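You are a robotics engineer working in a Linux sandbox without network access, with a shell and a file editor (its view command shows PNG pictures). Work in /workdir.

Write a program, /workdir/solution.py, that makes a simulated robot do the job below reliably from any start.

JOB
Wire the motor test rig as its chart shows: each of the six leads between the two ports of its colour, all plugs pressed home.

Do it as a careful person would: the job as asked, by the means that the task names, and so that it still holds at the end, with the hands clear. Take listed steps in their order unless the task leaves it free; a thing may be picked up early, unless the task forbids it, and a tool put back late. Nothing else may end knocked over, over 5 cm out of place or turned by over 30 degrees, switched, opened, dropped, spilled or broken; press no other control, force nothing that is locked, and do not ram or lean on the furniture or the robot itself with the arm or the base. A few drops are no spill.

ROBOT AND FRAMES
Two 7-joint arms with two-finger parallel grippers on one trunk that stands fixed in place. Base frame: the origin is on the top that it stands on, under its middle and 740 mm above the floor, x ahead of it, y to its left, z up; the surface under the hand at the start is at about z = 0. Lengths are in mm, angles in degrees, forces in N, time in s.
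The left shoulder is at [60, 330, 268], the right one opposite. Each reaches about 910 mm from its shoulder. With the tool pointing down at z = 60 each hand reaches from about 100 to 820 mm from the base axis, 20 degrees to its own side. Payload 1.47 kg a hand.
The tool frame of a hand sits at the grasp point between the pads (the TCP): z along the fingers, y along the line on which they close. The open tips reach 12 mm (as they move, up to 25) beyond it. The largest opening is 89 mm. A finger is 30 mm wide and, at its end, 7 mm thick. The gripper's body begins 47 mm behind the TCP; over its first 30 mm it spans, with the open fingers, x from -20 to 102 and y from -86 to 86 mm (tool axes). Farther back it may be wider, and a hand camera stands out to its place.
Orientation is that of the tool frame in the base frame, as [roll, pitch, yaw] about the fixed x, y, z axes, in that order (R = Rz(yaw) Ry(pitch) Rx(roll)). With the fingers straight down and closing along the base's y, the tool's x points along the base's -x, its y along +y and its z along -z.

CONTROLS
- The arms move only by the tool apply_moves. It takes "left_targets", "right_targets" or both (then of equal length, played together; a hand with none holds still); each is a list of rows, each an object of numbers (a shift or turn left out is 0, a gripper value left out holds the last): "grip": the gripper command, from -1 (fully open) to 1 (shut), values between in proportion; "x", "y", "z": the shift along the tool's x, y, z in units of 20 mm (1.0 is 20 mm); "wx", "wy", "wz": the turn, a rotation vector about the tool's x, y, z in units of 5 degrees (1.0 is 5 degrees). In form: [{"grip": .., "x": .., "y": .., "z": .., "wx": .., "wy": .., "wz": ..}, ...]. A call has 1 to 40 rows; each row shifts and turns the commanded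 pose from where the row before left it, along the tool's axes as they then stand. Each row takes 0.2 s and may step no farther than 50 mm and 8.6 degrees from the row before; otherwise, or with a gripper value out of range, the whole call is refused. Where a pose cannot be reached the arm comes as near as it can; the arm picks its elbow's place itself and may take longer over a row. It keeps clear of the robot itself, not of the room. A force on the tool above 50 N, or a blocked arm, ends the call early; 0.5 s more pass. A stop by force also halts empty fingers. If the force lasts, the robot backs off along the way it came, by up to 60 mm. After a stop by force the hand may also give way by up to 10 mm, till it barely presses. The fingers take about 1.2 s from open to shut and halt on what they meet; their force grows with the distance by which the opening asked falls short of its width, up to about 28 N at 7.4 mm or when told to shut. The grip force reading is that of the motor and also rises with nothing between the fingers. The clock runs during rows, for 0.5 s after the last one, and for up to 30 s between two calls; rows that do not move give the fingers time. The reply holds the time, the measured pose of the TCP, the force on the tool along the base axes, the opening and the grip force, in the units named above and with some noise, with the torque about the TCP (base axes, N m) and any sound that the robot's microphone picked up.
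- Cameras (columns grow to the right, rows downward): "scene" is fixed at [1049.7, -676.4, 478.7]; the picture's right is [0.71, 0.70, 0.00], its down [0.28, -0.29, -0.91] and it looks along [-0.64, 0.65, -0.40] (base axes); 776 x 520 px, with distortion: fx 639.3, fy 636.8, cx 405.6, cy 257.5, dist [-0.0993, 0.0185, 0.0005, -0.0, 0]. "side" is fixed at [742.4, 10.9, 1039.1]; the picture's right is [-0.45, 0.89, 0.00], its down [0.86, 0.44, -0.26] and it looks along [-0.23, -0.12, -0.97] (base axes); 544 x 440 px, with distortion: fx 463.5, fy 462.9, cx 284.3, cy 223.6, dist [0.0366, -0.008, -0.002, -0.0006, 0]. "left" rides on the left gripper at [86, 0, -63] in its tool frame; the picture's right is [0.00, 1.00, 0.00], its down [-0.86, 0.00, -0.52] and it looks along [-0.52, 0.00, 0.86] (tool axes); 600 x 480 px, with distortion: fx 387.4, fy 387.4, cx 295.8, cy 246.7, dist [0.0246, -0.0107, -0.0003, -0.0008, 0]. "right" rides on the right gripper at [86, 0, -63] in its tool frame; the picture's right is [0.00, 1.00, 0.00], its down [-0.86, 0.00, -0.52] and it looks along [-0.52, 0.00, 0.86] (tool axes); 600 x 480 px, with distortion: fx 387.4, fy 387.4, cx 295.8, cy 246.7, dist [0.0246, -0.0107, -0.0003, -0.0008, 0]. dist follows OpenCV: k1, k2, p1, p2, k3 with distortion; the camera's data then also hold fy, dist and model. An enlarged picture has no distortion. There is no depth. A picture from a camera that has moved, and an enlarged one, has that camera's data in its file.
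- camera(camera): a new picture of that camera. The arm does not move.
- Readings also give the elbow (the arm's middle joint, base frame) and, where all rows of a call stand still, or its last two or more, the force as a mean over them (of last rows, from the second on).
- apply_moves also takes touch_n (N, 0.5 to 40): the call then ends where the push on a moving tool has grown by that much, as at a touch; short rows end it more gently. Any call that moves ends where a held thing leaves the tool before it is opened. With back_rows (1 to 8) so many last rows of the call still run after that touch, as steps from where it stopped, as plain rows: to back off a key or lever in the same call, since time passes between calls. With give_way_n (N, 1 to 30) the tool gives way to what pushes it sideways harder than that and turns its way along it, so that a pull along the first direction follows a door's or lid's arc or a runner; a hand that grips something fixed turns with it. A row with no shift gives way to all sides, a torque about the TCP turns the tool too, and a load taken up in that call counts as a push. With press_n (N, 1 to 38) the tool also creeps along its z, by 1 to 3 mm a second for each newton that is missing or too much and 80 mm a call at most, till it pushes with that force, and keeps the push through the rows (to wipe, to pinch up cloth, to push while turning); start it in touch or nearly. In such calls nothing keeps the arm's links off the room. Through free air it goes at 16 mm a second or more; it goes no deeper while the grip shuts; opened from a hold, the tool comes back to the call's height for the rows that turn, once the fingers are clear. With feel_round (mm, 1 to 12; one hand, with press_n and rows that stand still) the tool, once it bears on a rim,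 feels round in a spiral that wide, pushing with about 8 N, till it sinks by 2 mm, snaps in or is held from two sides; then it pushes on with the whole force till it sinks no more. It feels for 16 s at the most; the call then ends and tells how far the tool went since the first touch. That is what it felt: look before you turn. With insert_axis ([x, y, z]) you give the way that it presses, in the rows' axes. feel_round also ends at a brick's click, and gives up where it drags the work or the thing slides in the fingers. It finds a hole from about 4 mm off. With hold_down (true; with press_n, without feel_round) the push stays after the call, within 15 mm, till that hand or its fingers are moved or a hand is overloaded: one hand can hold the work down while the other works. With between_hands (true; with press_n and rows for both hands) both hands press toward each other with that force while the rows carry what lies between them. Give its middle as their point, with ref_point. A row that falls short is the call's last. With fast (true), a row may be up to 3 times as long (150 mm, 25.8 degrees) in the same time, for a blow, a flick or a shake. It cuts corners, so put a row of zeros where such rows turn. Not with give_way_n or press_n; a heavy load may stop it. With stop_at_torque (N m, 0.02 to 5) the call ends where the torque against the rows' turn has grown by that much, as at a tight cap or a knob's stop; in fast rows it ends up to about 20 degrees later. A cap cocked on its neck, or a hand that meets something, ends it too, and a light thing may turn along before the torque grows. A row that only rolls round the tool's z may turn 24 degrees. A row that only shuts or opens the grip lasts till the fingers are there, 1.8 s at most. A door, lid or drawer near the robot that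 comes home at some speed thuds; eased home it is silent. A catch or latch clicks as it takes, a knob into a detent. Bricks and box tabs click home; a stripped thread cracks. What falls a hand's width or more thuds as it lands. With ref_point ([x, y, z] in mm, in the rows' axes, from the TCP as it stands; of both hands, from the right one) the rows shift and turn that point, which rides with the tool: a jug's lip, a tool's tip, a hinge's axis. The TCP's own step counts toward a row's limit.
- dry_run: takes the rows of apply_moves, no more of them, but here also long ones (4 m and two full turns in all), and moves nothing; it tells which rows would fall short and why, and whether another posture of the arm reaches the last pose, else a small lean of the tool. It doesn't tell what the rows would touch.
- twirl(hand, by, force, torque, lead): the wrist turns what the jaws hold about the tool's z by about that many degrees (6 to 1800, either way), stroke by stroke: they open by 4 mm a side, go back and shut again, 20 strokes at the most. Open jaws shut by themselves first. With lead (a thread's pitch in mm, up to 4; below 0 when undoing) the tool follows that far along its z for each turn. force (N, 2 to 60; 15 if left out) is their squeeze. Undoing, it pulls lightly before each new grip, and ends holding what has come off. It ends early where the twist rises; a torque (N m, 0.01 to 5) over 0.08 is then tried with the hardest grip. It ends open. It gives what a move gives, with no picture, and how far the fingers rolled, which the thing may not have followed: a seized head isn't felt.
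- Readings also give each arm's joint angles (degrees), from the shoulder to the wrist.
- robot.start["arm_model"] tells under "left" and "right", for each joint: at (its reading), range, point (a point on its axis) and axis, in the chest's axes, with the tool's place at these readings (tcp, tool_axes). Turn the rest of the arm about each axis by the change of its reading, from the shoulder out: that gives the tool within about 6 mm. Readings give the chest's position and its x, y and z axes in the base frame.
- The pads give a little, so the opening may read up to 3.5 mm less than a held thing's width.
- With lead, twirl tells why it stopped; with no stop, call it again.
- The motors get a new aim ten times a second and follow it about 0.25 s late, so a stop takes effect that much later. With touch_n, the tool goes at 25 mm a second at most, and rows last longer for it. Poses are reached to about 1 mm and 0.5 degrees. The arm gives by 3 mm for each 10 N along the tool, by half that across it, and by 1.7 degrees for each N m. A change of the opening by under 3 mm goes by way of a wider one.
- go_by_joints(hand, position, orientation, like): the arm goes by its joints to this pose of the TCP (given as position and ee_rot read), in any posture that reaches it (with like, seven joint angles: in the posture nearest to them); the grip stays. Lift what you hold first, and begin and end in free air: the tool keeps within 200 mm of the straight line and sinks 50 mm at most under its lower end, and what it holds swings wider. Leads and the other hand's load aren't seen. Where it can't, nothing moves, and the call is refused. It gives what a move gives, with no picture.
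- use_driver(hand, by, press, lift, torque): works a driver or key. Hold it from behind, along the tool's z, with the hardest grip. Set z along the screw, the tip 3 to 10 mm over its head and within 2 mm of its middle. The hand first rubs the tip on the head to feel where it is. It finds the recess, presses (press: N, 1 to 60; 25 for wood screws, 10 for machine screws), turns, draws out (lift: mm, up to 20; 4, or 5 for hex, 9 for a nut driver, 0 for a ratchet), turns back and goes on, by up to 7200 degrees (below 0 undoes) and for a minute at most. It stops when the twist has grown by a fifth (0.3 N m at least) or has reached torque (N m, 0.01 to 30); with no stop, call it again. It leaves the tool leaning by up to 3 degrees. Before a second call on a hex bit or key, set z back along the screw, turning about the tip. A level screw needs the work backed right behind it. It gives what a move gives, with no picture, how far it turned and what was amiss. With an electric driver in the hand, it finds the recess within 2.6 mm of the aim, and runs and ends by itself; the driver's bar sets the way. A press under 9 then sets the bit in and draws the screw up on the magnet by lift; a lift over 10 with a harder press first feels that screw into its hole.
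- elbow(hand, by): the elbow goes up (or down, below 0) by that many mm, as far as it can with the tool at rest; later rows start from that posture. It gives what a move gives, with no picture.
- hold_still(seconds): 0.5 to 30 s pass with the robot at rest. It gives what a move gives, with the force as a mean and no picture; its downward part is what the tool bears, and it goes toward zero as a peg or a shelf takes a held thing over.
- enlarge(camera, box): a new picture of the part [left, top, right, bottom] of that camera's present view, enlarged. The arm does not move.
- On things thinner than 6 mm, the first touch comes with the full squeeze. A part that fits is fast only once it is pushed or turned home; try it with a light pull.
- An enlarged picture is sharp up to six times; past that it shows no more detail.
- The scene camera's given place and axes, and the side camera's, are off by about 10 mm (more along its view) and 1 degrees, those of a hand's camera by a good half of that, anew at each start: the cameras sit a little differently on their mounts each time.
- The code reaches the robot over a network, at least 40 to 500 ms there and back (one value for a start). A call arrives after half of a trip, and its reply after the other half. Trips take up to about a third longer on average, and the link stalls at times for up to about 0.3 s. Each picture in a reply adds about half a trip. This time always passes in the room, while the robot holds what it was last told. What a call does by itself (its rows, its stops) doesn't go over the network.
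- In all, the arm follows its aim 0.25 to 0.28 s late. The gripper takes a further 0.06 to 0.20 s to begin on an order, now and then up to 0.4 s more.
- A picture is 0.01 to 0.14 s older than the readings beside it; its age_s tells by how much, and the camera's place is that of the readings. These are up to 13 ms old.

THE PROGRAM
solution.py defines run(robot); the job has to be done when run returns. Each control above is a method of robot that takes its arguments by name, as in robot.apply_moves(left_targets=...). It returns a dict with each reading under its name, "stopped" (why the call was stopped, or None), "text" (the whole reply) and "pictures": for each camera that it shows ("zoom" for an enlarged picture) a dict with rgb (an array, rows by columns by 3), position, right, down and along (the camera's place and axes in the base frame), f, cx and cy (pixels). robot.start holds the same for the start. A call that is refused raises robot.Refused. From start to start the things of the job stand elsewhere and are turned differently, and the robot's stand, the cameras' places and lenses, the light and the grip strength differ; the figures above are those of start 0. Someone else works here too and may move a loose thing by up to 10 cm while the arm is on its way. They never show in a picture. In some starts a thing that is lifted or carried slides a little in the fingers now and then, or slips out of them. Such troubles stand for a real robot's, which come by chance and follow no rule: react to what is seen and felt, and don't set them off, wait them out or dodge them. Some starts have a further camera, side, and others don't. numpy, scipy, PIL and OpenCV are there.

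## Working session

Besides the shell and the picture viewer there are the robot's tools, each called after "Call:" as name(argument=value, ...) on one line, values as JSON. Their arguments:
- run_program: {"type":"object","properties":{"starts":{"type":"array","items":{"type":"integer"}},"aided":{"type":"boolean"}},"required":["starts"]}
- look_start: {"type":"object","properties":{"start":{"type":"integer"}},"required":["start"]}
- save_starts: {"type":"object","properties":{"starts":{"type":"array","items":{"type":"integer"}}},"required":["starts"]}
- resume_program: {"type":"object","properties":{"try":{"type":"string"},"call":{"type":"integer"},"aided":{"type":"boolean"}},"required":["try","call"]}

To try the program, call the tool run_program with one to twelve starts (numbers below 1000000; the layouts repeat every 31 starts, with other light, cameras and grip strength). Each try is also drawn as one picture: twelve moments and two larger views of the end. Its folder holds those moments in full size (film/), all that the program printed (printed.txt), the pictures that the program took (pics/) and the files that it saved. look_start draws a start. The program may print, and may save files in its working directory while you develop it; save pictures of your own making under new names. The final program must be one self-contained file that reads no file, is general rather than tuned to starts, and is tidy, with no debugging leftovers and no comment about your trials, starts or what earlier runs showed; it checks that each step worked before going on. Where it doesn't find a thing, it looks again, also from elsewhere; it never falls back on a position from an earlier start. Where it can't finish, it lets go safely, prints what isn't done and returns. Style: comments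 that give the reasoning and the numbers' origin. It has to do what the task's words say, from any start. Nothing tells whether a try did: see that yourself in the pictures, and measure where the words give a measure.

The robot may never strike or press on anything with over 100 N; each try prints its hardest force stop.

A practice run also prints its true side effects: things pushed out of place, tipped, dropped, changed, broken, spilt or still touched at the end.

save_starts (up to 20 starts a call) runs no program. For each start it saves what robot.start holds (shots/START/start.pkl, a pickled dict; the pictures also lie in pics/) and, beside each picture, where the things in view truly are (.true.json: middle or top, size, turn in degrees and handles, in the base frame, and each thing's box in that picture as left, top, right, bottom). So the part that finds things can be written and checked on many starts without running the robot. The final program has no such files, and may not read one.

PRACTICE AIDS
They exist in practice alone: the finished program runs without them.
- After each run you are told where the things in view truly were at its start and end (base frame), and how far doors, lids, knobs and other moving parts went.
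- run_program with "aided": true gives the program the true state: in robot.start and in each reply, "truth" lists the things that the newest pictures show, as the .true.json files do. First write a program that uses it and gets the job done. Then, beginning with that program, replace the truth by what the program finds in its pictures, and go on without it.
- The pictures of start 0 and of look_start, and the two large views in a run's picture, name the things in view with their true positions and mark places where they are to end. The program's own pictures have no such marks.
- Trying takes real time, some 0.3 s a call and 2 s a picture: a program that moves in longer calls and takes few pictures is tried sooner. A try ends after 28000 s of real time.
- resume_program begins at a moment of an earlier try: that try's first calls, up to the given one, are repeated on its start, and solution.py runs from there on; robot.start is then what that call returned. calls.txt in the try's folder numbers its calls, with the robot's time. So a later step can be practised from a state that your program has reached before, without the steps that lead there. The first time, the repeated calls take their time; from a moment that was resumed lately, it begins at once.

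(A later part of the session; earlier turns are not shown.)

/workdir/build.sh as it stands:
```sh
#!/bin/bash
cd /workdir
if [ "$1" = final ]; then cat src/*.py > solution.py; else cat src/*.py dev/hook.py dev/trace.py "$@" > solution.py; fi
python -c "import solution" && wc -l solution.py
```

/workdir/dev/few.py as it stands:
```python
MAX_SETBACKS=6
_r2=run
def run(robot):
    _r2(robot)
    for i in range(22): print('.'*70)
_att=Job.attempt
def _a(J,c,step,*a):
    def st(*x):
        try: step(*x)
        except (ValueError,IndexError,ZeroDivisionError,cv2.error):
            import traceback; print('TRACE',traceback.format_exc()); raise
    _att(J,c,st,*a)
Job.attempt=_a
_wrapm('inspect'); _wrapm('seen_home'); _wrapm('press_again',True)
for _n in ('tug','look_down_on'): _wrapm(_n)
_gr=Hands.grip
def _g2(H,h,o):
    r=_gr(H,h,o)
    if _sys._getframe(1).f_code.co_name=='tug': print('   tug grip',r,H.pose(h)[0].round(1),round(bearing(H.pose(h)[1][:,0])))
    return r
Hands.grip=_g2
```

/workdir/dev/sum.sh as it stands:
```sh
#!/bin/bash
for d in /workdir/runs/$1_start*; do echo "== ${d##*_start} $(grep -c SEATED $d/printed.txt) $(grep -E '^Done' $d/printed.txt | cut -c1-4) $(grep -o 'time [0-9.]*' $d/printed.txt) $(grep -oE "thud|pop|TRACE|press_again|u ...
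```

```bash
cd /workdir && cat src/20_plug.py src/30_find.py; cat dev/hook.py dev/trace.py
```

```text
# ------------------------------------------------------- a plug's exact pose

def solid(section, levels):
    """The corners of a convex part: its cross-section scaled at each (height, scale)."""
    return np.array([[scale * x, scale * y, height] for height, scale in levels for x, y in section])


def polygon(count, radius):
    return [radius * heading((corner + 0.5) * 360 / count)[:2] for corner in range(count)]


def oblong(width, thickness, bevel):
    corner = [(width / 2, thickness / 2 - bevel), (width / 2 - bevel, thickness / 2)]
    return [(sx * x, sy * y) for x, y in corner for sx in (1, -1) for sy in (1, -1)]


# A plug's frame sits in the face that meets the socket, with z along the pin
# and x along a flat plug's width.  The sizes were taken from enlarged pictures.
# parts are pin, body and strain relief; cable is the cable's radius and pin the pin's length.
Shape = namedtuple("Shape", "parts cable pin width thickness")
BANANA = Shape([solid(polygon(12, 2.15), [(0, 1), (11.3, 1), (12.4, 0.72), (13, 0.3)]),
                solid(polygon(8, 6.5), [(0, 0.92), (-0.6, 1), (-19.3, 1), (-19.9, 0.92)]),
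                solid(polygon(12, 1), [(-20, 4.1), (-28, 2.65)])], 2.5, 13.0, 12.0, 12.0)
FLAT = Shape([solid(oblong(9, 3, 0.3), [(0, 1), (7, 1)]),
              solid(oblong(14, 9.5, 0.7), [(0, 1), (-19.8, 1)]),
              solid(polygon(12, 1), [(-19.8, 4.3), (-28, 2.65)])], 1.7, 7.0, 14.0, 9.5)
SHAPES = {colour: FLAT if colour == "white" else BANANA for colour in SOCKETS}

Plug = namedtuple("Plug", "face axes score", defaults=[0.0])


def outline(shape, plug, eye, covers=()):
    """Points along the plug's silhouette as seen from eye, their tangents and weights.

    They are in the plug's frame.  covers are the corners of convex things, such
    as fingers, that hide what is behind them.  Short stretches (tip, shoulders)
    weigh more, since they are what tells a plug from any two parallel lines.
    """
    eye = (eye - plug.face) @ plug.axes
    along = unit(-eye)
    across = unit(np.cross(along, UP + 1e-3))
    screen = np.stack([across, np.cross(along, across)], axis=1) * np.linalg.norm(eye)

    def flatten(points):
        return ((points - eye) @ screen / ((points - eye) @ along)[:, None]).astype(np.float32)

    body = shape.parts[1].mean(axis=0)
    things = shape.parts + [solid(polygon(8, shape.cable + 0.1), [(-27, 1), (-40, 1)])]
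    for cover in covers:
        cover = (cover - plug.face) @ plug.axes
        if (cover[:4].mean(axis=0) - body) @ along < -3 and np.min((cover - eye) @ along) > 10:
            things.append(cover)
    hulls = [cv2.convexHull(flatten(thing)) for thing in things]
    points, tangents, stretches = [], [], []
    for number, part in enumerate(shape.parts):
        ring = part[cv2.convexHull(flatten(part), returnPoints=False).ravel()]
        ring = np.vstack([ring, ring[:1]])
        run = np.r_[0, np.cumsum(np.linalg.norm(np.diff(flatten(ring), axis=0), axis=1))]
        marks = np.arange(0.3, run[-1], 0.7)
        spots = np.stack([np.interp(marks, run, ring[:, axis]) for axis in range(3)], axis=1)
        ways = unit(np.diff(ring, axis=0)[np.searchsorted(run, marks) - 1])
        free = [all(cv2.pointPolygonTest(hull, (float(u), float(v)), True) < -0.15
                    for other, hull in enumerate(hulls) if other != number) for u, v in flatten(spots)]
        points.append(spots[free])
        tangents.append(ways[free])
        end = (np.abs(ways[:, 2]) < 0.9) * (1 + (spots[:, 2] > part[:, 2].mean()))
        stretches.append((6 * number + 2 * end + (spots @ across > 0))[free])
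    stretches = np.concatenate(stretches)
    return np.concatenate(points), np.concatenate(tangents), 4 / (np.bincount(stretches)[stretches] + 4.0)


def edge_field(image, sigma):
    """Each pixel's edge direction as (cos, sin) of twice its angle, 1 long on an edge's crest.

    Edges count alike whether strong or faint, light or dark side in: a plug
    may be black on a dark rig or white on the pale bench.  Steps of less than
    about 3 % in brightness fade out, as they could be grain.
    """
    image = blur(np.log(image.astype(np.float32) + 25), sigma)
    dx, dy = (cv2.Sobel(image, cv2.CV_32F, *order) / 8 for order in ((1, 0), (0, 1)))
    xx, yy, xy = (dx * dx).sum(axis=-1), (dy * dy).sum(axis=-1), (dx * dy).sum(axis=-1)
    crest = cv2.dilate(xx + yy, np.ones((2 * int(1.5 * sigma) + 1,) * 2, np.uint8))
    scale = np.sqrt((xx + yy) * crest) + (0.02 / sigma) ** 2
    return np.dstack([(yy - xx) / scale, -2 * xy / scale])


def doubled(ways):
    """2D directions as (cos, sin) of twice their angle."""
    x, y = np.moveaxis(unit(ways), -1, 0)
    return np.stack([x * x - y * y, 2 * x * y], axis=-1)


def refine(views, shape, plug, shifts, turns, frame=np.eye(3)):
    """The pose near plug whose silhouette best lies on the edges in one or two views.

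    Swarms of poses are tried, each round drawn about the best of the last, on
    ever sharper edges.  shifts (mm) and turns (degrees) are the first swarm's
    spread along and about the axes of frame; the pose strays three times that
    at most.  The score is 1 for a perfect fit and under about 0.6 on clutter.
    """
    random = np.random.default_rng(0)
    # Two lines of sight miss each other by a few tenths of a mm; that gap is a seventh unknown.
    gaps = [np.zeros(3)]
    if len(views) == 2:
        normal = unit(np.cross(plug.face - views[0].place, plug.face - views[1].place))
        gaps = [normal, -normal]
    sizes, gone = np.r_[shifts, turns, 0.33], np.zeros(7)
    spread = np.diag(np.square(sizes))
    least = np.diag(np.square(np.minimum(sizes, [0.4, 0.4, 0.4, 2, 2, 2, 0.2])))
    fields = [edge_field(view.rgb, 1.3) for view in views]
    pivot = shape.parts[1].mean(axis=0)
    for width in [w for w in (1.6, 0.9, 0.5) if w < 0.7 * max(shifts)] + [0.3, 0.15]:
        soft = [blur(f, width * v.focal[0] / max(v.depth(plug.face), 60)) for v, f in zip(views, fields)]
        for _ in range(4):
            steps = random.multivariate_normal(np.zeros(7), spread + least * width ** 2, 300)
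            steps[0] = 0
            steps = np.clip(steps, -3 * sizes - gone, 3 * sizes - gone)
            axes = turn(steps[:, 3:6] @ frame.T) @ plug.axes
            faces = plug.face + steps[:, :3] @ frame.T + (plug.axes - axes) @ pivot
            sums = np.zeros(len(steps))
            for view, field, way in zip(views, soft, gaps):
                points, tangents, weights = outline(shape, plug, view.place, view.covers)
                if len(points):
                    moved = faces + np.outer(gone[6] + steps[:, 6], way)
                    sums += agreement(view, field, points, tangents, moved, axes) @ np.sqrt(weights)
            best = np.argsort(-sums)[:25]
            spread = 0.3 * spread + 0.7 * steps[best].T @ steps[best] / len(best)
            mean = steps[best[:8]].mean(axis=0)
            plug, gone = Plug(faces[best[:8]].mean(axis=0), turn(frame @ mean[3:6]) @ plug.axes), gone + mean
    scores = []
    for view, field, way in zip(views, fields, gaps):
        points, tangents, weights = outline(shape, plug, view.place, view.covers)
        near = plug.face + gone[6] * way + 0.3 * np.vstack([np.zeros(3), view.axes[:2], -view.axes[:2]])
        scores.append(0 if len(points) < 15 else np.average(
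            agreement(view, field, points, tangents, near, plug.axes[None]).max(axis=0), weights=weights))
    return plug._replace(score=min(scores))


def best_fit(views, shape, guesses, shifts, turns, frame=np.eye(3)):
    return max((refine(views, shape, guess, shifts, turns, frame) for guess in guesses), key=lambda fit: fit.score)


def agreement(view, field, points, tangents, faces, axes):
    """For each pose and outline point: 1 on an edge that runs its way, -1 on one across it."""
    placed = faces[:, None] + points @ axes.transpose(0, 2, 1)
    uv = view.project(placed).astype(np.float32)
    ways = doubled(view.project(placed[0] + 0.1 * tangents @ axes[0].T) - view.project(placed[0]))
    return (cv2.remap(field, uv[..., 0], uv[..., 1], cv2.INTER_LINEAR) * ways).sum(axis=-1)


def scan(view, grid, shape, poses, count, wanted=1.0, before=None):
    """The count best places for the plug in the plane of grid, from its outline alone.

    poses are the turns and depths to try, each with the face on the line of
    sight to the grid's middle.  wanted weighs the grid's points as places for the
    body.  Edges that were there before the plug came, in the same view, don't count.
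    """
    middle = grid[grid.shape[0] // 2, grid.shape[1] // 2]
    plane = np.stack([grid[1, 0] - grid[0, 0], grid[0, 1] - grid[0, 0]])
    normal = unit(np.cross(*plane))
    step = np.linalg.norm(plane[0])
    field = edge_field(view.sample(grid), 0.8) - (edge_field(before.sample(grid), 0.8) if before else 0)
    field = blur(field * view.shows(grid, 2)[..., None].astype(np.float32), 0.5 / step)

    def cast(points):
        rays = points - view.place
        hits = view.place + rays * ((middle - view.place) @ normal / (rays @ normal))[..., None]
        return ((hits - middle) @ plane.T / step ** 2)[..., ::-1]

    maps = []
    for plug in poses:
        points, tangents, weights = outline(shape, plug, view.place)
        spots = cast(plug.face + points @ plug.axes.T)
        ways = doubled(cast(plug.face + (points + 0.1 * tangents) @ plug.axes.T) - spots)
        reach = int(np.abs(spots).max()) + 2
        stencil = np.zeros((2 * reach + 1, 2 * reach + 1, 2), np.float32)
        np.add.at(stencil, tuple(np.round(spots + reach).astype(int).T[::-1]), ways * (weights / weights.sum())[:, None])
        score = sum(cv2.filter2D(field[..., c], -1, stencil[..., c], borderType=cv2.BORDER_CONSTANT) for c in (0, 1))
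        if np.ndim(wanted):
            score *= shifted(wanted, *cast(plug.face + plug.axes @ shape.parts[1].mean(axis=0))[::-1])
        maps.append(score)
    best, which = np.max(maps, axis=0), np.argmax(maps, axis=0)
    found = []
    for _ in range(count):
        peak = np.unravel_index(np.argmax(best), best.shape)
        plug = poses[which[peak]]
        nearer = (plug.face - view.place) @ normal / ((middle - view.place) @ normal)
        found.append(Plug(view.place + nearer * (grid[peak] - view.place), plug.axes, best[peak]))
        cv2.circle(best, (int(peak[1]), int(peak[0])), int(5 / step), -1, -1)
    return found


# ------------------------------------------------------------ finding plugs

# Hue of each lead against the bench, as the bearing of (log red/green, log green/blue).
HUES = {"red": 0, "orange": 45, "yellow": 86, "blue": -125}


def has_colour(rgb, bench, colour):
    """Which pixels have the lead's colour; judged against the bench, to cancel light and cast."""
    ratio = np.log((rgb + 8) / (bench + 8))
    warm, bright = ratio[..., 0] - ratio[..., 1], ratio[..., 1] - ratio[..., 2]
    coloured = np.hypot(warm, bright) > 0.33
    if colour not in HUES:
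        return ~coloured & ((ratio.max(axis=-1) < -0.35) == (colour == "black"))
    off = {name: np.abs(wrap(np.degrees(np.arctan2(bright, warm)) - hue)) for name, hue in HUES.items()}
    return coloured & (off[colour] <= np.minimum(35, np.min(list(off.values()), axis=0)))


def body_middle(plug):
    return plug.face - 10 * plug.axes[:, 2]


def colour_share(view, plug, bench, colour, along=range(-17, -2), across=range(-4, 5)):
    """The share of a patch in the plug's frame, by default its body, that has the colour."""
    side = unit(np.cross(plug.axes[:, 2], plug.face - view.place))
    along, across = np.meshgrid(along, across)
    points = plug.face + along[..., None] * plug.axes[:, 2] + across[..., None] * side
    return has_colour(view.sample(points), bench, colour).mean()


def looks_like(view, plug, bench, colour):
    """Whether the body has the lead's colour and, unlike a part of something bigger, none beside its pin."""
    return colour_share(view, plug, bench, colour) > 0.5 and (
        colour not in HUES or colour_share(view, plug, bench, colour, range(6, 16), (-7, -5, 5, 7)) < 0.4)


def hue_fits(view, plug, bench, colour):
    """A check for plugs in the hands' shade, where black and white only show by their lack of hue."""
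    shares = {name: colour_share(view, plug, bench, name) for name in HUES}
    return shares[colour] > 0.4 if colour in HUES else max(shares.values()) < 0.5


def lying(angle):
    """The axes of a plug that lies flat with its pin towards angle."""
    return np.stack([heading(angle + 90), UP, heading(angle)], axis=1)


def standing(angle=0.0):
    """The axes of a plug that points down with its width towards angle."""
    return np.stack([heading(angle), heading(angle - 90), -UP], axis=1)


def bench_colour(rgb, tint):
    """The bench's tint at the brightness that it has among these pixels, most of which show it."""
    return tint * np.percentile(rgb.sum(axis=-1), 60) / tint.sum()


def scan_bench(view, centre, half, colour, heights, tint):
    """Likely places of the colour's plugs, lying within half of centre at these heights, and the bench's colour."""
    grid = level_grid(centre, half, 1.1 * half, 1.0)
    top = view.sample(grid)
    bench = bench_colour(top[view.shows(grid)], tint)
    coloured = has_colour(top, bench, colour).astype(np.float32)
    # A plug is a small patch of its colour, unlike the motor or the model car; only white is like the bench.
    wanted = blur(coloured, 2.5) * (1 if colour == "white" else np.clip(2.5 - 2.5 * blur(coloured, 9), 0, 1))
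    sight = (centre - view.place) / (centre - view.place)[2]
    poses = [Plug(centre + sight * (height - centre[2]), lying(angle))
             for height in heights for angle in np.arange(0, 360, 7.5)]
    return scan(view, grid, SHAPES[colour], poses, 4, wanted), bench


def fit_lying(view, shape, guess):
    """The exact pose of a plug on the bench; it may rest askew on another lead."""
    def nudged(plug, axis, shifts):
        return [plug._replace(face=plug.face + shift * plug.axes[:, axis]) for shift in shifts]

    rough = best_fit([view], shape, nudged(guess, 2, (0, 3, -3)), (1.5, 3, 2), (4, 4, 8), guess.axes)
    if rough.score < 0.45:
        return rough
    # The plug's shadow has the same outline, a few mm to one side.
    return best_fit([view], shape, nudged(rough, 0, (0, 3, -3)), (0.7, 0.7, 0.7), (2, 2, 4), guess.axes)


def fit_height(views, shape, plug):
    """A lying plug's pose from two views.  The first gave plug, but tells its height only within some 25 mm."""
    sight = body_middle(plug) - views[0].place
    axes, fit = lying(bearing(plug.axes[:, 2])), plug._replace(score=0.0)
    for height in range(6, 80, 6):
        middle = views[0].place + sight * (height - views[0].place[2]) / sight[2]
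        if abs(height - plug.face[2]) < 30 and fit.score < 0.75:
            other = refine(views, shape, Plug(middle + 10 * axes[:, 2], axes), (1.5, 2.5, 1.5), (4, 3, 8), axes)
            fit = max(fit, other, key=lambda plug: plug.score)
    # A plug that seems sunk into the bench is a little nearer to the second camera.
    sight = body_middle(fit) - views[1].place
    return fit._replace(face=fit.face + sight / sight[2] * max(shape.thickness / 2 - 1 - body_middle(fit)[2], 0))


def trace_cable(view, shape, plug, bench, colour):
    """Points 3 mm apart along the first 90 mm of a lying plug's cable.

    Paths grow from the strain relief, bending by up to 12 degrees a step; those
    that best keep the lead's colour under them and an edge on either side go on.
    """
    field, bends = blur(edge_field(view.rgb, 1.3), 1.5), np.radians(np.arange(-12, 13, 4))
    paths, scores = (plug.face - 28 * plug.axes[:, 2])[None, None], np.zeros(1)
    angles = np.radians([bearing(-plug.axes[:, 2])])
    for _ in range(30):
        paths, angles = np.repeat(paths, len(bends), axis=0), np.add.outer(angles, bends).ravel()
        scores = np.add.outer(scores, -8 * bends ** 2).ravel()
        ways = np.stack([np.cos(angles), np.sin(angles), np.zeros_like(angles)], axis=1)
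        points = paths[:, -1] + 3 * ways + np.outer(0.1 * (shape.cable - paths[:, -1, 2]), UP)
        uv = view.project(points + np.multiply.outer((1, -1), shape.cable * np.cross(UP, ways))).astype(np.float32)
        edges = cv2.remap(field, uv[..., 0], uv[..., 1], cv2.INTER_LINEAR)
        scores += (edges * doubled(view.project(points + ways) - view.project(points))).sum(axis=(0, 2))
        scores += has_colour(view.sample(points[None])[0], bench, colour)
        best = np.argsort(-scores)[:300]
        paths, angles, scores = np.hstack([paths, points[:, None]])[best], angles[best], scores[best]
    return paths[0]


def scan_air(view, centre, reach, shape, before=None, eye=None):
    """Likely places of a plug that hangs within reach of centre; the depth is only rough.

    With eye, the plug is known to lie on the line from there through centre.
    A lead keeps a bend that it was given, so the plug may hang 50 degrees askew.
    """
    sight = unit(centre - view.place)
    across = unit(np.cross(sight, UP))
    plane = level_grid(np.zeros(3), (reach if eye is None else 0.5 * reach) + 30, reach + 20, 0.9)
    grid = centre + plane[..., :1] * np.cross(sight, across) + plane[..., 1:2] * across
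    wanted = 1.0
    if eye is not None:
        wanted = np.exp(-np.square((grid - centre) @ unit(np.cross(sight, centre - eye)) / 6)).astype(np.float32)
    poses = [Plug(view.place + (centre - view.place) * depth,
                  turn(sight * sway) @ turn(across * nod) @ standing(bearing(across) + roll))
             for depth in 1.1 ** np.arange(-3, 4) for sway in range(-56, 57, 8) for nod in (-15, 8, 30)
             for roll in ((0, 40, -40, 80) if shape is FLAT else (11,))]
    return scan(view, grid, shape, poses, 4, wanted, before)


def fit_hanging(views, shape, first, seconds):
    """The pose of a hanging plug from its place in the first view and its likely places in the second."""
    fit = first._replace(score=0.0)
    for second in seconds:
        rays = [unit(body_middle(plug) - view.place) for plug, view in zip((first, second), views)]
        lengths = np.linalg.lstsq(np.stack([rays[0], -rays[1]], axis=1), views[1].place - views[0].place, rcond=None)[0]
        middle = np.mean([view.place + length * ray for view, length, ray in zip(views, lengths, rays)], axis=0)
        # Each view gives a plane that holds the plug's axis.
        pin = unit(np.cross(np.cross(rays[0], first.axes[:, 2]), np.cross(rays[1], second.axes[:, 2])))
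        pins = (pin * np.sign(-pin[2]), unit(first.axes[:, 2] + second.axes[:, 2]))
        guesses = [Plug(middle + 10 * pin, turn_onto(-UP, pin) @ standing(roll))
                   for pin in pins for roll in (range(0, 180, 45) if shape is FLAT else (11,))]
        fit = max(fit, best_fit(views, shape, guesses, (2.5, 2.5, 2.5), (7, 7, 12)), key=lambda plug: plug.score)
        if fit.score > 0.62:
            break
    return fit


def stands_home(view, shape, socket, yaw):
    """Whether the view shows a plug that stands on the socket rather than above it.

    A seated plug fits by 0.5 to 0.85 at its true height, and by 0.2 less when
    that is taken 3.5 mm or more too high, which is where the catch would hold it.
    """
    field, heights = edge_field(view.rgb, 1.3), np.arange(-1.5, shape.pin, 0.5)
    side, body = unit(np.cross(socket - view.place, UP)), shape._replace(parts=shape.parts[1:])
    scores = []
    for roll in (90,) if shape is FLAT else (0, 15, 30):
        plug = Plug(socket, standing(yaw + roll))
        points, tangents, weights = outline(body, plug, view.place, view.covers)
        if len(points) < 0.8 * len(outline(body, plug, view.place)[0]):
            return False
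        # The body's foot has the colour of the socket's ring and shows no edge.
        weights = weights * (points[:, 2] < -3)
        for shift in np.arange(-1.5, 1.6, 0.3):
            faces = socket + shift * side + np.outer(heights, UP)
            scores.append(np.average(agreement(view, field, points, tangents, faces, plug.axes[None]), 1, weights))
    best = np.max(scores, axis=0)
    return best[heights <= 1.5].max() > max(0.45, best[heights >= 3.5].max() + 0.12)


import pickle as _pk
class Spy:
    def __init__(s,robot): s.r=robot; s.start=robot.start; s.Refused=robot.Refused; s.truth=robot.start.get('truth'); s.n=0; s.t=0
    def __getattr__(s,name):
        f=getattr(s.r,name)
        def g(**k):
            r=f(**k); s.n+=1
            if 'truth' in r: s.truth=r['truth']
            s.t=r.get('time',s.t)
            if r.get('stopped') or r.get('heard'): print('   #',s.n,s.t,name,r.get('heard'),(r.get('stopped') or '')[:75])
            return r
        return g
def _keep(H,view,hand,tag):
    v=copy.copy(view); d=dict(v.__dict__); d['rgb']=cv2.imencode('.png',v.rgb)[1]
    _pk.dump(dict(view=d,hand=hand,truth=H.robot.truth,pose={h:H.pose(h) for h in HANDS},width={h:H.width(h) for h in HANDS},errors=H.errors,t=H.robot.t),open(f'k{H.robot.n:04d}_{tag}_{hand}.pkl','wb'))
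    return view
import sys as _sys
_look,_raw=Hands.look,Hands.raw_look
Hands.look=lambda H,hand,point,half:_keep(H,_look(H,hand,point,half),hand,_sys._getframe(1).f_code.co_name.strip('<>'))
Hands.raw_look=lambda H,hand:_keep(H,_raw(H,hand),hand,'raw')
np.set_printoptions(suppress=True,precision=2,linewidth=200)


def _fmt(x):
    if isinstance(x,Plug): return f'P({x.face.round(1)} pin{x.axes[:,2].round(2)} w{bearing(x.axes[:,0]):.0f} s{x.score:.2f})'
    if isinstance(x,Find): return x.hand+_fmt(x.plug)
    if isinstance(x,list): return '['+', '.join(map(_fmt,x))+']'
    if isinstance(x,(Shape,Hang)): return ''
    return str(x.round(1) if isinstance(x,np.ndarray) else x)
def _wrapm(name,pre=False):
    f=getattr(Job,name)
    def g(J,*a,**k):
        H=J.hands
        if pre: print(f'>> {H.robot.n} {H.robot.t} {name}',*map(_fmt,a),'elb',*[int(H.reading[h+'_elbow'][2]) for h in HANDS],flush=True)
        r=f(J,*a,**k)
        if not pre:
            x=''
            if name=='measure': p=J.held[a[1]].plug; x=f'inhand {(p.face-GRIP_FACE).round(1)} {(p.axes[:,2]-GRIP_PIN).round(2)}'
            if name=='enter': x=round(J.height_over_home(*a),1),H.force(a[1])
            if name=='close_on': x=H.width(a[0])
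            if name=='straddle': x=(H.pose(a[0])[0]-UP*FINGER_TIP).round(1),H.width(a[0])
            print(f'   {H.robot.n} {name}',*map(_fmt,a),'->',_fmt(r),x,flush=True)
        return r
    setattr(Job,name,g)
for _n in ('pick','hand_over','plug_in','unplug','drop_end','put_down','grip_standing'): _wrapm(_n,True)
for _n in ('spot','present','measure','close_on','straddle','enter','press_home'): _wrapm(_n)
_leave=Job.leave
def _lv(J,c,h):
    p=J.held_plug(h); print('   SEATED',c,h,(p.face-J.socket(c,h)).round(1),J.hands.force(h),J.hands.robot.t); _leave(J,c,h)
Job.leave=_lv
_send=Hands.send; _low={h:999 for h in HANDS}
def _sd(H,*a,**k):
    r=_send(H,*a,**k)
    for h in HANDS: _low[h]=min(_low[h],H.reading[h+'_elbow'][2])
    return r
Hands.send=_sd
_run=run
def run(robot):
    R=Spy(robot); _run(R); R.camera(camera='scene'); print('lowest elbows',_low,'time',R.t)
_survey=survey
def survey(H):
    rig=_survey(H); print('RIG',rig,H.errors); _pk.dump((rig,H.errors),open('rig.pkl','wb')); return rig

_go=Hands.go
def _g(H,goals,*a,**k):
    try: _go(H,goals,*a,**k)
    except Setback:
        for h,g in goals.items(): print('   GO FAIL',h,g[0].round(0),'off',(H.pose(h)[0]-g[0]).round(1),turn_of(H.pose(h)[1].T@g[1]).round(1),H.reading[h+'_joint angles'])
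        raise
Hands.go=_g
```

```bash
cd /workdir && ./build.sh dev/few.py && cp -r src src_015
```

```text
1603 solution.py
```

Call:
run_program(starts=[85,86,87,67,71,70])

```text
start 85: the program ran to its end; ended at 854 s after 480 calls; force stops 0; side effects: none; picture: runs/015_start85/film.png
truly, at the start (base frame, mm): red lead middle [371.0, -245.0, 3.0]; red plug middle [481.0, -253.0, 6.0], turned -94.0 degrees; red plug middle [261.0, -238.0, 6.0], turned 86.0 degrees; black lead middle [308.0, -271.0, 4.0]; black plug middle [414.0, -240.0, 6.0], turned -73.0 degrees; black plug middle [202.0, -303.0, 6.0], turned 107.0 degrees; blue lead middle [372.0, 249.0, 3.0]; blue plug middle [482.0, 237.0, 6.0], turned -96.0 degrees; blue plug middle [262.0, 261.0, 6.0], turned 84.0 degrees; yellow lead middle [335.0, 334.0, 5.0]; yellow plug middle [444.0, 336.0, 7.0], turned -88.0 degrees; yellow plug middle [225.0, 332.0, 6.0], turned 92.0 degrees; orange lead middle [391.0, 312.0, 5.0]; orange plug middle [501.0, 308.0, 6.0], turned -93.0 degrees; orange plug middle [281.0, 318.0, 7.0], turned 86.0 degrees; sensor lead middle [407.0, -295.0, 3.0]
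truly, at the end (base frame, mm): red lead middle [419.0, -57.0, 83.0]; red plug middle [413.0, -87.0, 45.0], turned -161.0 degrees; red plug middle [400.0, -39.0, 42.0], turned 15.0 degrees; black lead middle [444.0, -65.0, 102.0]; black plug middle [443.0, -87.0, 45.0], turned -147.0 degrees; black plug middle [432.0, -39.0, 42.0], turned 21.0 degrees; blue lead middle [397.0, 75.0, 99.0]; blue plug middle [386.0, 107.0, 40.0], turned 12.0 degrees; blue plug middle [398.0, 29.0, 42.0], turned 164.0 degrees; yellow lead middle [425.0, 76.0, 98.0]; yellow plug middle [414.0, 107.0, 40.0], turned 14.0 degrees; yellow plug middle [428.0, 29.0, 42.0], turned 165.0 degrees; orange lead middle [455.0, 87.0, 71.0]; orange plug middle [442.0, 107.0, 40.0], turned 13.0 degrees; orange plug middle [458.0, 29.0, 42.0], turned 164.0 degrees; sensor lead middle [447.0, 45.0, 86.0]
-1.  ] w-92 s0.64) inhand [ 0.8  0.1 -0.6] [-0.06  0.01  0.03]
   # 457 828.1 apply_moves snap stopped in row 10 (left hand): it sank and bears again, or is held from two
   457 enter white left -> None (np.float64(0.7), array([-0.5, -0.7,  1.3]))
   460 press_home white left 358 -> True 
   SEATED white left [ 1.1 -0.1 -0.3] [-6.   2.7 18.7] 832.4
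   466 seen_home black left -> True 
   467 seen_home black right -> True 
   468 seen_home blue left -> True 
   470 seen_home blue right -> True 
   471 seen_home orange left -> True 
   472 seen_home orange right -> True 
   473 seen_home red left -> True 
   474 seen_home red right -> True 
   475 seen_home white left -> True 
   476 seen_home white right -> True 
   477 seen_home yellow left -> True 
   478 seen_home yellow right -> True 
   478 inspect -> [] 
Done: all twelve plugs snapped in and were seen to be home.
lowest elbows {'left': 462.8, 'right': 401.5} time 853.7
......................................................................
......................................................................
......................................................................
......................................................................
......................................................................
......................................................................
......................................................................
......................................................................
......................................................................
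......................................................................
......................................................................
......................................................................
......................................................................
......................................................................
......................................................................
......................................................................
......................................................................
......................................................................
......................................................................
......................................................................
......................................................................
......................................................................

start 86: the program ran to its end; ended at 867 s after 500 calls; force stops 0; side effects: none; picture: runs/015_start86/film.png
truly, at the start (base frame, mm): red lead middle [358.0, -328.0, 5.0]; red plug middle [468.0, -330.0, 6.0], turned -90.0 degrees; red plug middle [248.0, -324.0, 6.0], turned 89.0 degrees; black lead middle [323.0, -400.0, 3.0]; black plug middle [433.0, -393.0, 6.0], turned -87.0 degrees; black plug middle [213.0, -407.0, 6.0], turned 93.0 degrees; blue lead middle [399.0, 178.0, 9.0]; blue plug middle [510.0, 189.0, 6.0], turned -84.0 degrees; blue plug middle [290.0, 165.0, 6.0], turned 96.0 degrees; yellow lead middle [258.0, 197.0, 3.0]; yellow plug middle [367.0, 176.0, 6.0], turned -101.0 degrees; yellow plug middle [150.0, 217.0, 6.0], turned 79.0 degrees; orange lead middle [390.0, 227.0, 3.0]; orange plug middle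 [500.0, 228.0, 6.0], turned -89.0 degrees; orange plug middle [279.0, 226.0, 6.0], turned 91.0 degrees; sensor lead middle [411.0, -320.0, 3.0]
truly, at the end (base frame, mm): red lead middle [419.0, -107.0, 82.0]; red plug middle [413.0, -137.0, 45.0], turned -161.0 degrees; red plug middle [400.0, -89.0, 42.0], turned 14.0 degrees; black lead middle [444.0, -116.0, 103.0]; black plug middle [443.0, -137.0, 45.0], turned -167.0 degrees; black plug middle [432.0, -89.0, 42.0], turned 14.0 degrees; blue lead middle [395.0, 18.0, 100.0]; blue plug middle [386.0, 57.0, 40.0], turned 12.0 degrees; blue plug middle [398.0, -21.0, 42.0], turned 163.0 degrees; yellow lead middle [424.0, 26.0, 98.0]; yellow plug middle [414.0, 57.0, 40.0], turned 22.0 degrees; yellow plug middle [428.0, -21.0, 42.0], turned 179.0 degrees; orange lead middle [458.0, 39.0, 74.0]; orange plug middle [442.0, 57.0, 40.0], turned 47.0 degrees; orange plug middle [458.0, -21.0, 42.0], turned 166.0 degrees; sensor lead middle [448.0, -5.0, 87.0]
8.   59.6  60.3] pin[ 0.02 -0.02 -1.  ] w-91 s0.69) inhand [-1.6 -1.   1.7] [ 0.02  0.02 -0.01]
   473 enter white left -> None (np.float64(4.4), array([-4.1,  1. ,  6.9]))
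   # 474 840.9 apply_moves snap 
   476 press_home white left 374 -> True 
   SEATED white left [-0.8  0.1  0.6] [-10.1   3.2  23.6] 843.2
   482 seen_home black left -> True 
   483 seen_home black right -> True 
   484 seen_home blue left -> True 
   486 seen_home blue right -> True 
   488 seen_home orange left -> False 
   489 seen_home orange right -> True 
   490 seen_home red left -> True 
   491 seen_home red right -> True 
   492 seen_home white left -> True 
   493 seen_home white right -> True 
   494 seen_home yellow left -> True 
   495 seen_home yellow right -> True 
   498 seen_home orange left -> True 
   498 inspect -> [] 
Done: all twelve plugs snapped in and were seen to be home.
lowest elbows {'left': 417.0, 'right': 417.7} time 866.8
......................................................................
......................................................................
......................................................................
......................................................................
......................................................................
......................................................................
......................................................................
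......................................................................
......................................................................
......................................................................
......................................................................
......................................................................
......................................................................
......................................................................
......................................................................
......................................................................
......................................................................
......................................................................
......................................................................
......................................................................
......................................................................
......................................................................

start 87: the program ran to its end; ended at 788 s after 471 calls; force stops 0; side effects: none; picture: runs/015_start87/film.png
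truly, at the start (base frame, mm): red lead middle [350.0, -331.0, 5.0]; red plug middle [461.0, -335.0, 6.0], turned -93.0 degrees; red plug middle [240.0, -324.0, 6.0], turned 83.0 degrees; black lead middle [354.0, -329.0, 3.0]; black plug middle [455.0, -287.0, 6.0], turned -68.0 degrees; black plug middle [254.0, -374.0, 6.0], turned 115.0 degrees; blue lead middle [371.0, 191.0, 3.0]; blue plug middle [481.0, 188.0, 6.0], turned -92.0 degrees; blue plug middle [261.0, 194.0, 6.0], turned 88.0 degrees; yellow lead middle [320.0, 297.0, 3.0]; yellow plug middle [430.0, 295.0, 6.0], turned -91.0 degrees; yellow plug middle [209.0, 298.0, 6.0], turned 89.0 degrees; orange lead middle [428.0, 215.0, 4.0]; orange plug middle [533.0, 245.0, 6.0], turned -73.0 degrees; orange plug middle [322.0, 183.0, 6.0], turned 109.0 degrees; sensor lead middle [460.0, -349.0, 3.0]
truly, at the end (base frame, mm): red lead middle [467.0, -105.0, 83.0]; red plug middle [463.0, -137.0, 45.0], turned -172.0 degrees; red plug middle [450.0, -89.0, 42.0], turned 17.0 degrees; black lead middle [494.0, -119.0, 102.0]; black plug middle [493.0, -137.0, 45.0], turned -123.0 degrees; black plug middle [482.0, -89.0, 42.0], turned 16.0 degrees; blue lead middle [447.0, 25.0, 99.0]; blue plug middle [436.0, 57.0, 40.0], turned 15.0 degrees; blue plug middle [448.0, -21.0, 42.0], turned 164.0 degrees; yellow lead middle [474.0, 26.0, 99.0]; yellow plug middle [464.0, 57.0, 40.0], turned 14.0 degrees; yellow plug middle [478.0, -21.0, 42.0], turned 165.0 degrees; orange lead middle [508.0, 38.0, 69.0]; orange plug middle [492.0, 57.0, 40.0], turned 13.0 degrees; orange plug middle [508.0, -21.0, 42.0], turned 164.0 degrees; sensor lead middle [498.0, -5.0, 86.0]
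   -1.  ] w-92 s0.71) inhand [-0.7 -0.3  0.2] [ 0.01 -0.01 -0.01]
   # 449 765.3 apply_moves snap stopped in row 10 (left hand): it sank and bears again, or is held from two
   449 enter white left -> None (np.float64(0.2), array([ 1.5, -0.1, -2.3]))
   452 press_home white left 350 -> True 
   SEATED white left [0.1 0.1 0.2] [-5.1  4.  11.4] 769.2
   458 seen_home black left -> True 
   459 seen_home black right -> True 
   460 seen_home blue left -> True 
   461 seen_home blue right -> True 
   462 seen_home orange left -> True 
   463 seen_home orange right -> True 
   464 seen_home red left -> True 
   465 seen_home red right -> True 
   466 seen_home white left -> True 
   467 seen_home white right -> True 
   468 seen_home yellow left -> True 
   469 seen_home yellow right -> True 
   469 inspect -> [] 
Done: all twelve plugs snapped in and were seen to be home.
lowest elbows {'left': 397.4, 'right': 397.9} time 787.9
......................................................................
......................................................................
......................................................................
......................................................................
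......................................................................
......................................................................
......................................................................
......................................................................
......................................................................
......................................................................
......................................................................
......................................................................
......................................................................
......................................................................
......................................................................
......................................................................
......................................................................
......................................................................
......................................................................
......................................................................
......................................................................
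......................................................................

start 67: the program ran to its end; ended at 799 s after 500 calls; force stops 0; side effects: none; picture: runs/015_start67/film.png
truly, at the start (base frame, mm): red lead middle [336.0, -253.0, 3.0]; red plug middle [447.0, -259.0, 6.0], turned -93.0 degrees; red plug middle [226.0, -248.0, 6.0], turned 87.0 degrees; black lead middle [367.0, -351.0, 4.0]; black plug middle [477.0, -344.0, 6.0], turned -87.0 degrees; black plug middle [256.0, -358.0, 6.0], turned 92.0 degrees; blue lead middle [373.0, 254.0, 3.0]; blue plug middle [484.0, 244.0, 6.0], turned -95.0 degrees; blue plug middle [264.0, 264.0, 6.0], turned 85.0 degrees; yellow lead middle [354.0, 353.0, 3.0]; yellow plug middle [464.0, 343.0, 6.0], turned -95.0 degrees; yellow plug middle [244.0, 362.0, 6.0], turned 85.0 degrees; orange lead middle [377.0, 288.0, 3.0]; orange plug middle [487.0, 276.0, 6.0], turned -96.0 degrees; orange plug middle [267.0, 301.0, 6.0], turned 84.0 degrees; sensor lead middle [301.0, -331.0, 3.0]
truly, at the end (base frame, mm): red lead middle [420.0, -58.0, 83.0]; red plug middle [413.0, -87.0, 45.0], turned -168.0 degrees; red plug middle [400.0, -39.0, 42.0], turned 14.0 degrees; black lead middle [444.0, -68.0, 103.0]; black plug middle [443.0, -87.0, 45.0], turned -170.0 degrees; black plug middle [432.0, -39.0, 42.0], turned 14.0 degrees; blue lead middle [397.0, 75.0, 98.0]; blue plug middle [386.0, 107.0, 40.0], turned 16.0 degrees; blue plug middle [398.0, 29.0, 42.0], turned 165.0 degrees; yellow lead middle [425.0, 77.0, 98.0]; yellow plug middle [414.0, 107.0, 40.0], turned 16.0 degrees; yellow plug middle [428.0, 29.0, 42.0], turned 164.0 degrees; orange lead middle [441.0,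 55.0, 89.0]; orange plug middle [442.0, 107.0, 40.0], turned 16.0 degrees; orange plug middle [458.0, 29.0, 42.0], turned -104.0 degrees; sensor lead middle [452.0, 45.0, 90.0]
1.3] [ 0.02 -0.   -0.01]
   # 475 776.5 apply_moves snap stopped in row 10 (left hand): it sank and bears again, or is held from two
   475 enter white left -> None (np.float64(0.4), array([-0.5,  0.2,  1.5]))
   478 press_home white left 378 -> True 
   SEATED white left [-0.1 -0.6  0.2] [-6.7  1.3 18.4] 780.3
   484 seen_home black left -> True 
   485 seen_home black right -> True 
   486 seen_home blue left -> True 
   487 seen_home blue right -> True 
   488 seen_home orange left -> True 
   489 seen_home orange right -> True 
   490 seen_home red left -> True 
   491 seen_home red right -> True 
   493 seen_home white left -> False 
   494 seen_home white right -> True 
   495 seen_home yellow left -> True 
   496 seen_home yellow right -> True 
   498 seen_home white left -> True 
   498 inspect -> [] 
Done: all twelve plugs snapped in and were seen to be home.
lowest elbows {'left': 448.2, 'right': 419.5} time 799.1
......................................................................
......................................................................
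......................................................................
......................................................................
......................................................................
......................................................................
......................................................................
......................................................................
......................................................................
......................................................................
......................................................................
......................................................................
......................................................................
......................................................................
......................................................................
......................................................................
......................................................................
......................................................................
......................................................................
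......................................................................
......................................................................
......................................................................

start 71: the program ran to its end; ended at 930 s after 459 calls; force stops 0; side effects: none; picture: runs/015_start71/film.png
truly, at the start (base frame, mm): red lead middle [355.0, -284.0, 10.0]; red plug middle [466.0, -291.0, 6.0], turned -93.0 degrees; red plug middle [245.0, -278.0, 6.0], turned 87.0 degrees; black lead middle [413.0, -348.0, 3.0]; black plug middle [523.0, -355.0, 6.0], turned -93.0 degrees; black plug middle [302.0, -342.0, 6.0], turned 87.0 degrees; blue lead middle [347.0, 275.0, 8.0]; blue plug middle [458.0, 269.0, 6.0], turned -93.0 degrees; blue plug middle [237.0, 281.0, 6.0], turned 87.0 degrees; yellow lead middle [452.0, 340.0, 3.0]; yellow plug middle [562.0, 333.0, 6.0], turned -94.0 degrees; yellow plug middle [341.0, 346.0, 6.0], turned 86.0 degrees; orange lead middle [439.0, 283.0, 3.0]; orange plug middle [549.0, 261.0, 6.0], turned -97.0 degrees; orange plug middle [330.0, 287.0, 6.0], turned 83.0 degrees; sensor lead middle [422.0, -295.0, 2.0]
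truly, at the end (base frame, mm): red lead middle [470.0, -53.0, 79.0]; red plug middle [463.0, -87.0, 45.0], turned 175.0 degrees; red plug middle [450.0, -39.0, 42.0], turned 16.0 degrees; black lead middle [493.0, -66.0, 103.0]; black plug middle [493.0, -87.0, 45.0], turned -165.0 degrees; black plug middle [482.0, -39.0, 42.0], turned 14.0 degrees; blue lead middle [446.0, 71.0, 100.0]; blue plug middle [436.0, 107.0, 40.0], turned 12.0 degrees; blue plug middle [448.0, 29.0, 42.0], turned 164.0 degrees; yellow lead middle [476.0, 74.0, 97.0]; yellow plug middle [464.0, 107.0, 40.0], turned 13.0 degrees; yellow plug middle [478.0, 29.0, 42.0], turned 163.0 degrees; orange lead middle [491.0, 74.0, 99.0]; orange plug middle [492.0, 107.0, 40.0], turned 18.0 degrees; orange plug middle [508.0, 29.0, 42.0], turned 158.0 degrees; sensor lead middle [501.0, 45.0, 90.0]
1.  ] w-94 s0.73) inhand [-0.5  0.5 -0.2] [ 0.02  0.   -0.01]
   # 437 899.8 apply_moves snap stopped in row 10 (left hand): it sank and bears again, or is held from two
   437 enter white left -> None (np.float64(-0.1), array([-0.9,  0.2,  0.7]))
   440 press_home white left 341 -> True 
   SEATED white left [-0.1  0.2 -0.2] [-5.2  1.4 16.1] 904.5
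   446 seen_home black left -> True 
   447 seen_home black right -> True 
   448 seen_home blue left -> True 
   449 seen_home blue right -> True 
   450 seen_home orange left -> True 
   451 seen_home orange right -> True 
   452 seen_home red left -> True 
   453 seen_home red right -> True 
   454 seen_home white left -> True 
   455 seen_home white right -> True 
   456 seen_home yellow left -> True 
   457 seen_home yellow right -> True 
   457 inspect -> [] 
Done: all twelve plugs snapped in and were seen to be home.
lowest elbows {'left': 424.6, 'right': 379.9} time 928.6
......................................................................
......................................................................
......................................................................
......................................................................
......................................................................
......................................................................
......................................................................
......................................................................
......................................................................
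......................................................................
......................................................................
......................................................................
......................................................................
......................................................................
......................................................................
......................................................................
......................................................................
......................................................................
......................................................................
......................................................................
......................................................................
......................................................................

start 70: the program ran to its end; ended at 710 s after 489 calls; force stops 0; side effects: none; picture: runs/015_start70/film.png
truly, at the start (base frame, mm): red lead middle [285.0, -241.0, 8.0]; red plug middle [396.0, -234.0, 6.0], turned -85.0 degrees; red plug middle [176.0, -252.0, 6.0], turned 95.0 degrees; black lead middle [418.0, -353.0, 3.0]; black plug middle [528.0, -353.0, 6.0], turned -90.0 degrees; black plug middle [307.0, -353.0, 6.0], turned 90.0 degrees; blue lead middle [424.0, 258.0, 3.0]; blue plug middle [535.0, 254.0, 6.0], turned -92.0 degrees; blue plug middle [314.0, 262.0, 6.0], turned 88.0 degrees; yellow lead middle [306.0, 303.0, 3.0]; yellow plug middle [403.0, 355.0, 6.0], turned -62.0 degrees; yellow plug middle [208.0, 250.0, 6.0], turned 118.0 degrees; orange lead middle [395.0, 288.0, 3.0]; orange plug middle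 [506.0, 283.0, 6.0], turned -92.0 degrees; orange plug middle [285.0, 292.0, 6.0], turned 88.0 degrees; sensor lead middle [336.0, -276.0, 3.0]
truly, at the end (base frame, mm): red lead middle [462.0, -52.0, 93.0]; red plug middle [463.0, -87.0, 45.0], turned -172.0 degrees; red plug middle [450.0, -39.0, 42.0], turned 14.0 degrees; black lead middle [493.0, -68.0, 103.0]; black plug middle [493.0, -87.0, 45.0], turned -170.0 degrees; black plug middle [482.0, -39.0, 42.0], turned 15.0 degrees; blue lead middle [447.0, 75.0, 99.0]; blue plug middle [436.0, 107.0, 40.0], turned 13.0 degrees; blue plug middle [448.0, 29.0, 42.0], turned 165.0 degrees; yellow lead middle [475.0, 76.0, 98.0]; yellow plug middle [464.0, 107.0, 40.0], turned 14.0 degrees; yellow plug middle [478.0, 29.0, 42.0], turned 163.0 degrees; orange lead middle [506.0, 86.0, 72.0]; orange plug middle [492.0, 107.0, 40.0], turned 12.0 degrees; orange plug middle [508.0, 29.0, 42.0], turned 163.0 degrees; sensor lead middle [498.0, 45.0, 86.0]
-0.98] w-94 s0.60) inhand [-0.6  0.1  0.3] [ 0.15 -0.01 -0.1 ]
   # 467 693.4 apply_moves snap stopped in row 10 (left hand): it sank and bears again, or is held from two
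   467 enter white left -> None (np.float64(1.4), array([ 0.8, -0.5,  1.1]))
   470 press_home white left 351 -> True 
   SEATED white left [-1.4 -0.1  0. ] [-6.   4.1 18.5] 696.7
   476 seen_home black left -> True 
   477 seen_home black right -> True 
   478 seen_home blue left -> True 
   479 seen_home blue right -> True 
   480 seen_home orange left -> True 
   481 seen_home orange right -> True 
   482 seen_home red left -> True 
   483 seen_home red right -> True 
   484 seen_home white left -> True 
   485 seen_home white right -> True 
   486 seen_home yellow left -> True 
   487 seen_home yellow right -> True 
   487 inspect -> [] 
Done: all twelve plugs snapped in and were seen to be home.
lowest elbows {'left': 393.8, 'right': 384.9} time 710.1
......................................................................
......................................................................
......................................................................
......................................................................
......................................................................
......................................................................
......................................................................
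......................................................................
......................................................................
......................................................................
......................................................................
......................................................................
......................................................................
......................................................................
......................................................................
......................................................................
......................................................................
......................................................................
......................................................................
......................................................................
......................................................................
......................................................................
```

```bash
cd /workdir && bash dev/sum.sh 015; grep -h -E "tug" runs/015_start*/printed.txt
```

```text
== 67 12 Done time 799.1  2 grip_standing 
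      1 orange lead: the standing plug was missed
== 70 12 Done time 710.1 
== 71 12 Done time 928.6 
      1 white lead: the hanging plug was not seen
== 85 12 Done time 853.7 
== 86 12 Done time 866.8 
      1 orange lead: a plug slipped out of the fingers
== 87 12 Done time 787.9 
   tug grip 2.3 [ 329.8 -255.9   29.7] 11
   tug grip 13.8 [ 339.  -290.8   32.1] 11
   179 tug black right P([ 415.8 -233.     4.5] pin[ 0.99  0.09 -0.05] w95 s0.80) -> True 
   tug grip 2.7 [320.1 187.2  28.8] -7
   tug grip 13.8 [330.1 222.3  32.6] -7
   248 tug yellow left P([375.7 175.8   6.5] pin[ 0.98 -0.19 -0.  ] w79 s0.90) -> True 
   tug grip 2.6 [ 424.9 -301.8   29.7] 0
   tug grip 13.6 [ 436.1 -335.8   31.9] 0
   176 tug black right P([ 463.2 -284.8    4.3] pin[ 0.92  0.39 -0.07] w111 s0.67) -> True 
```

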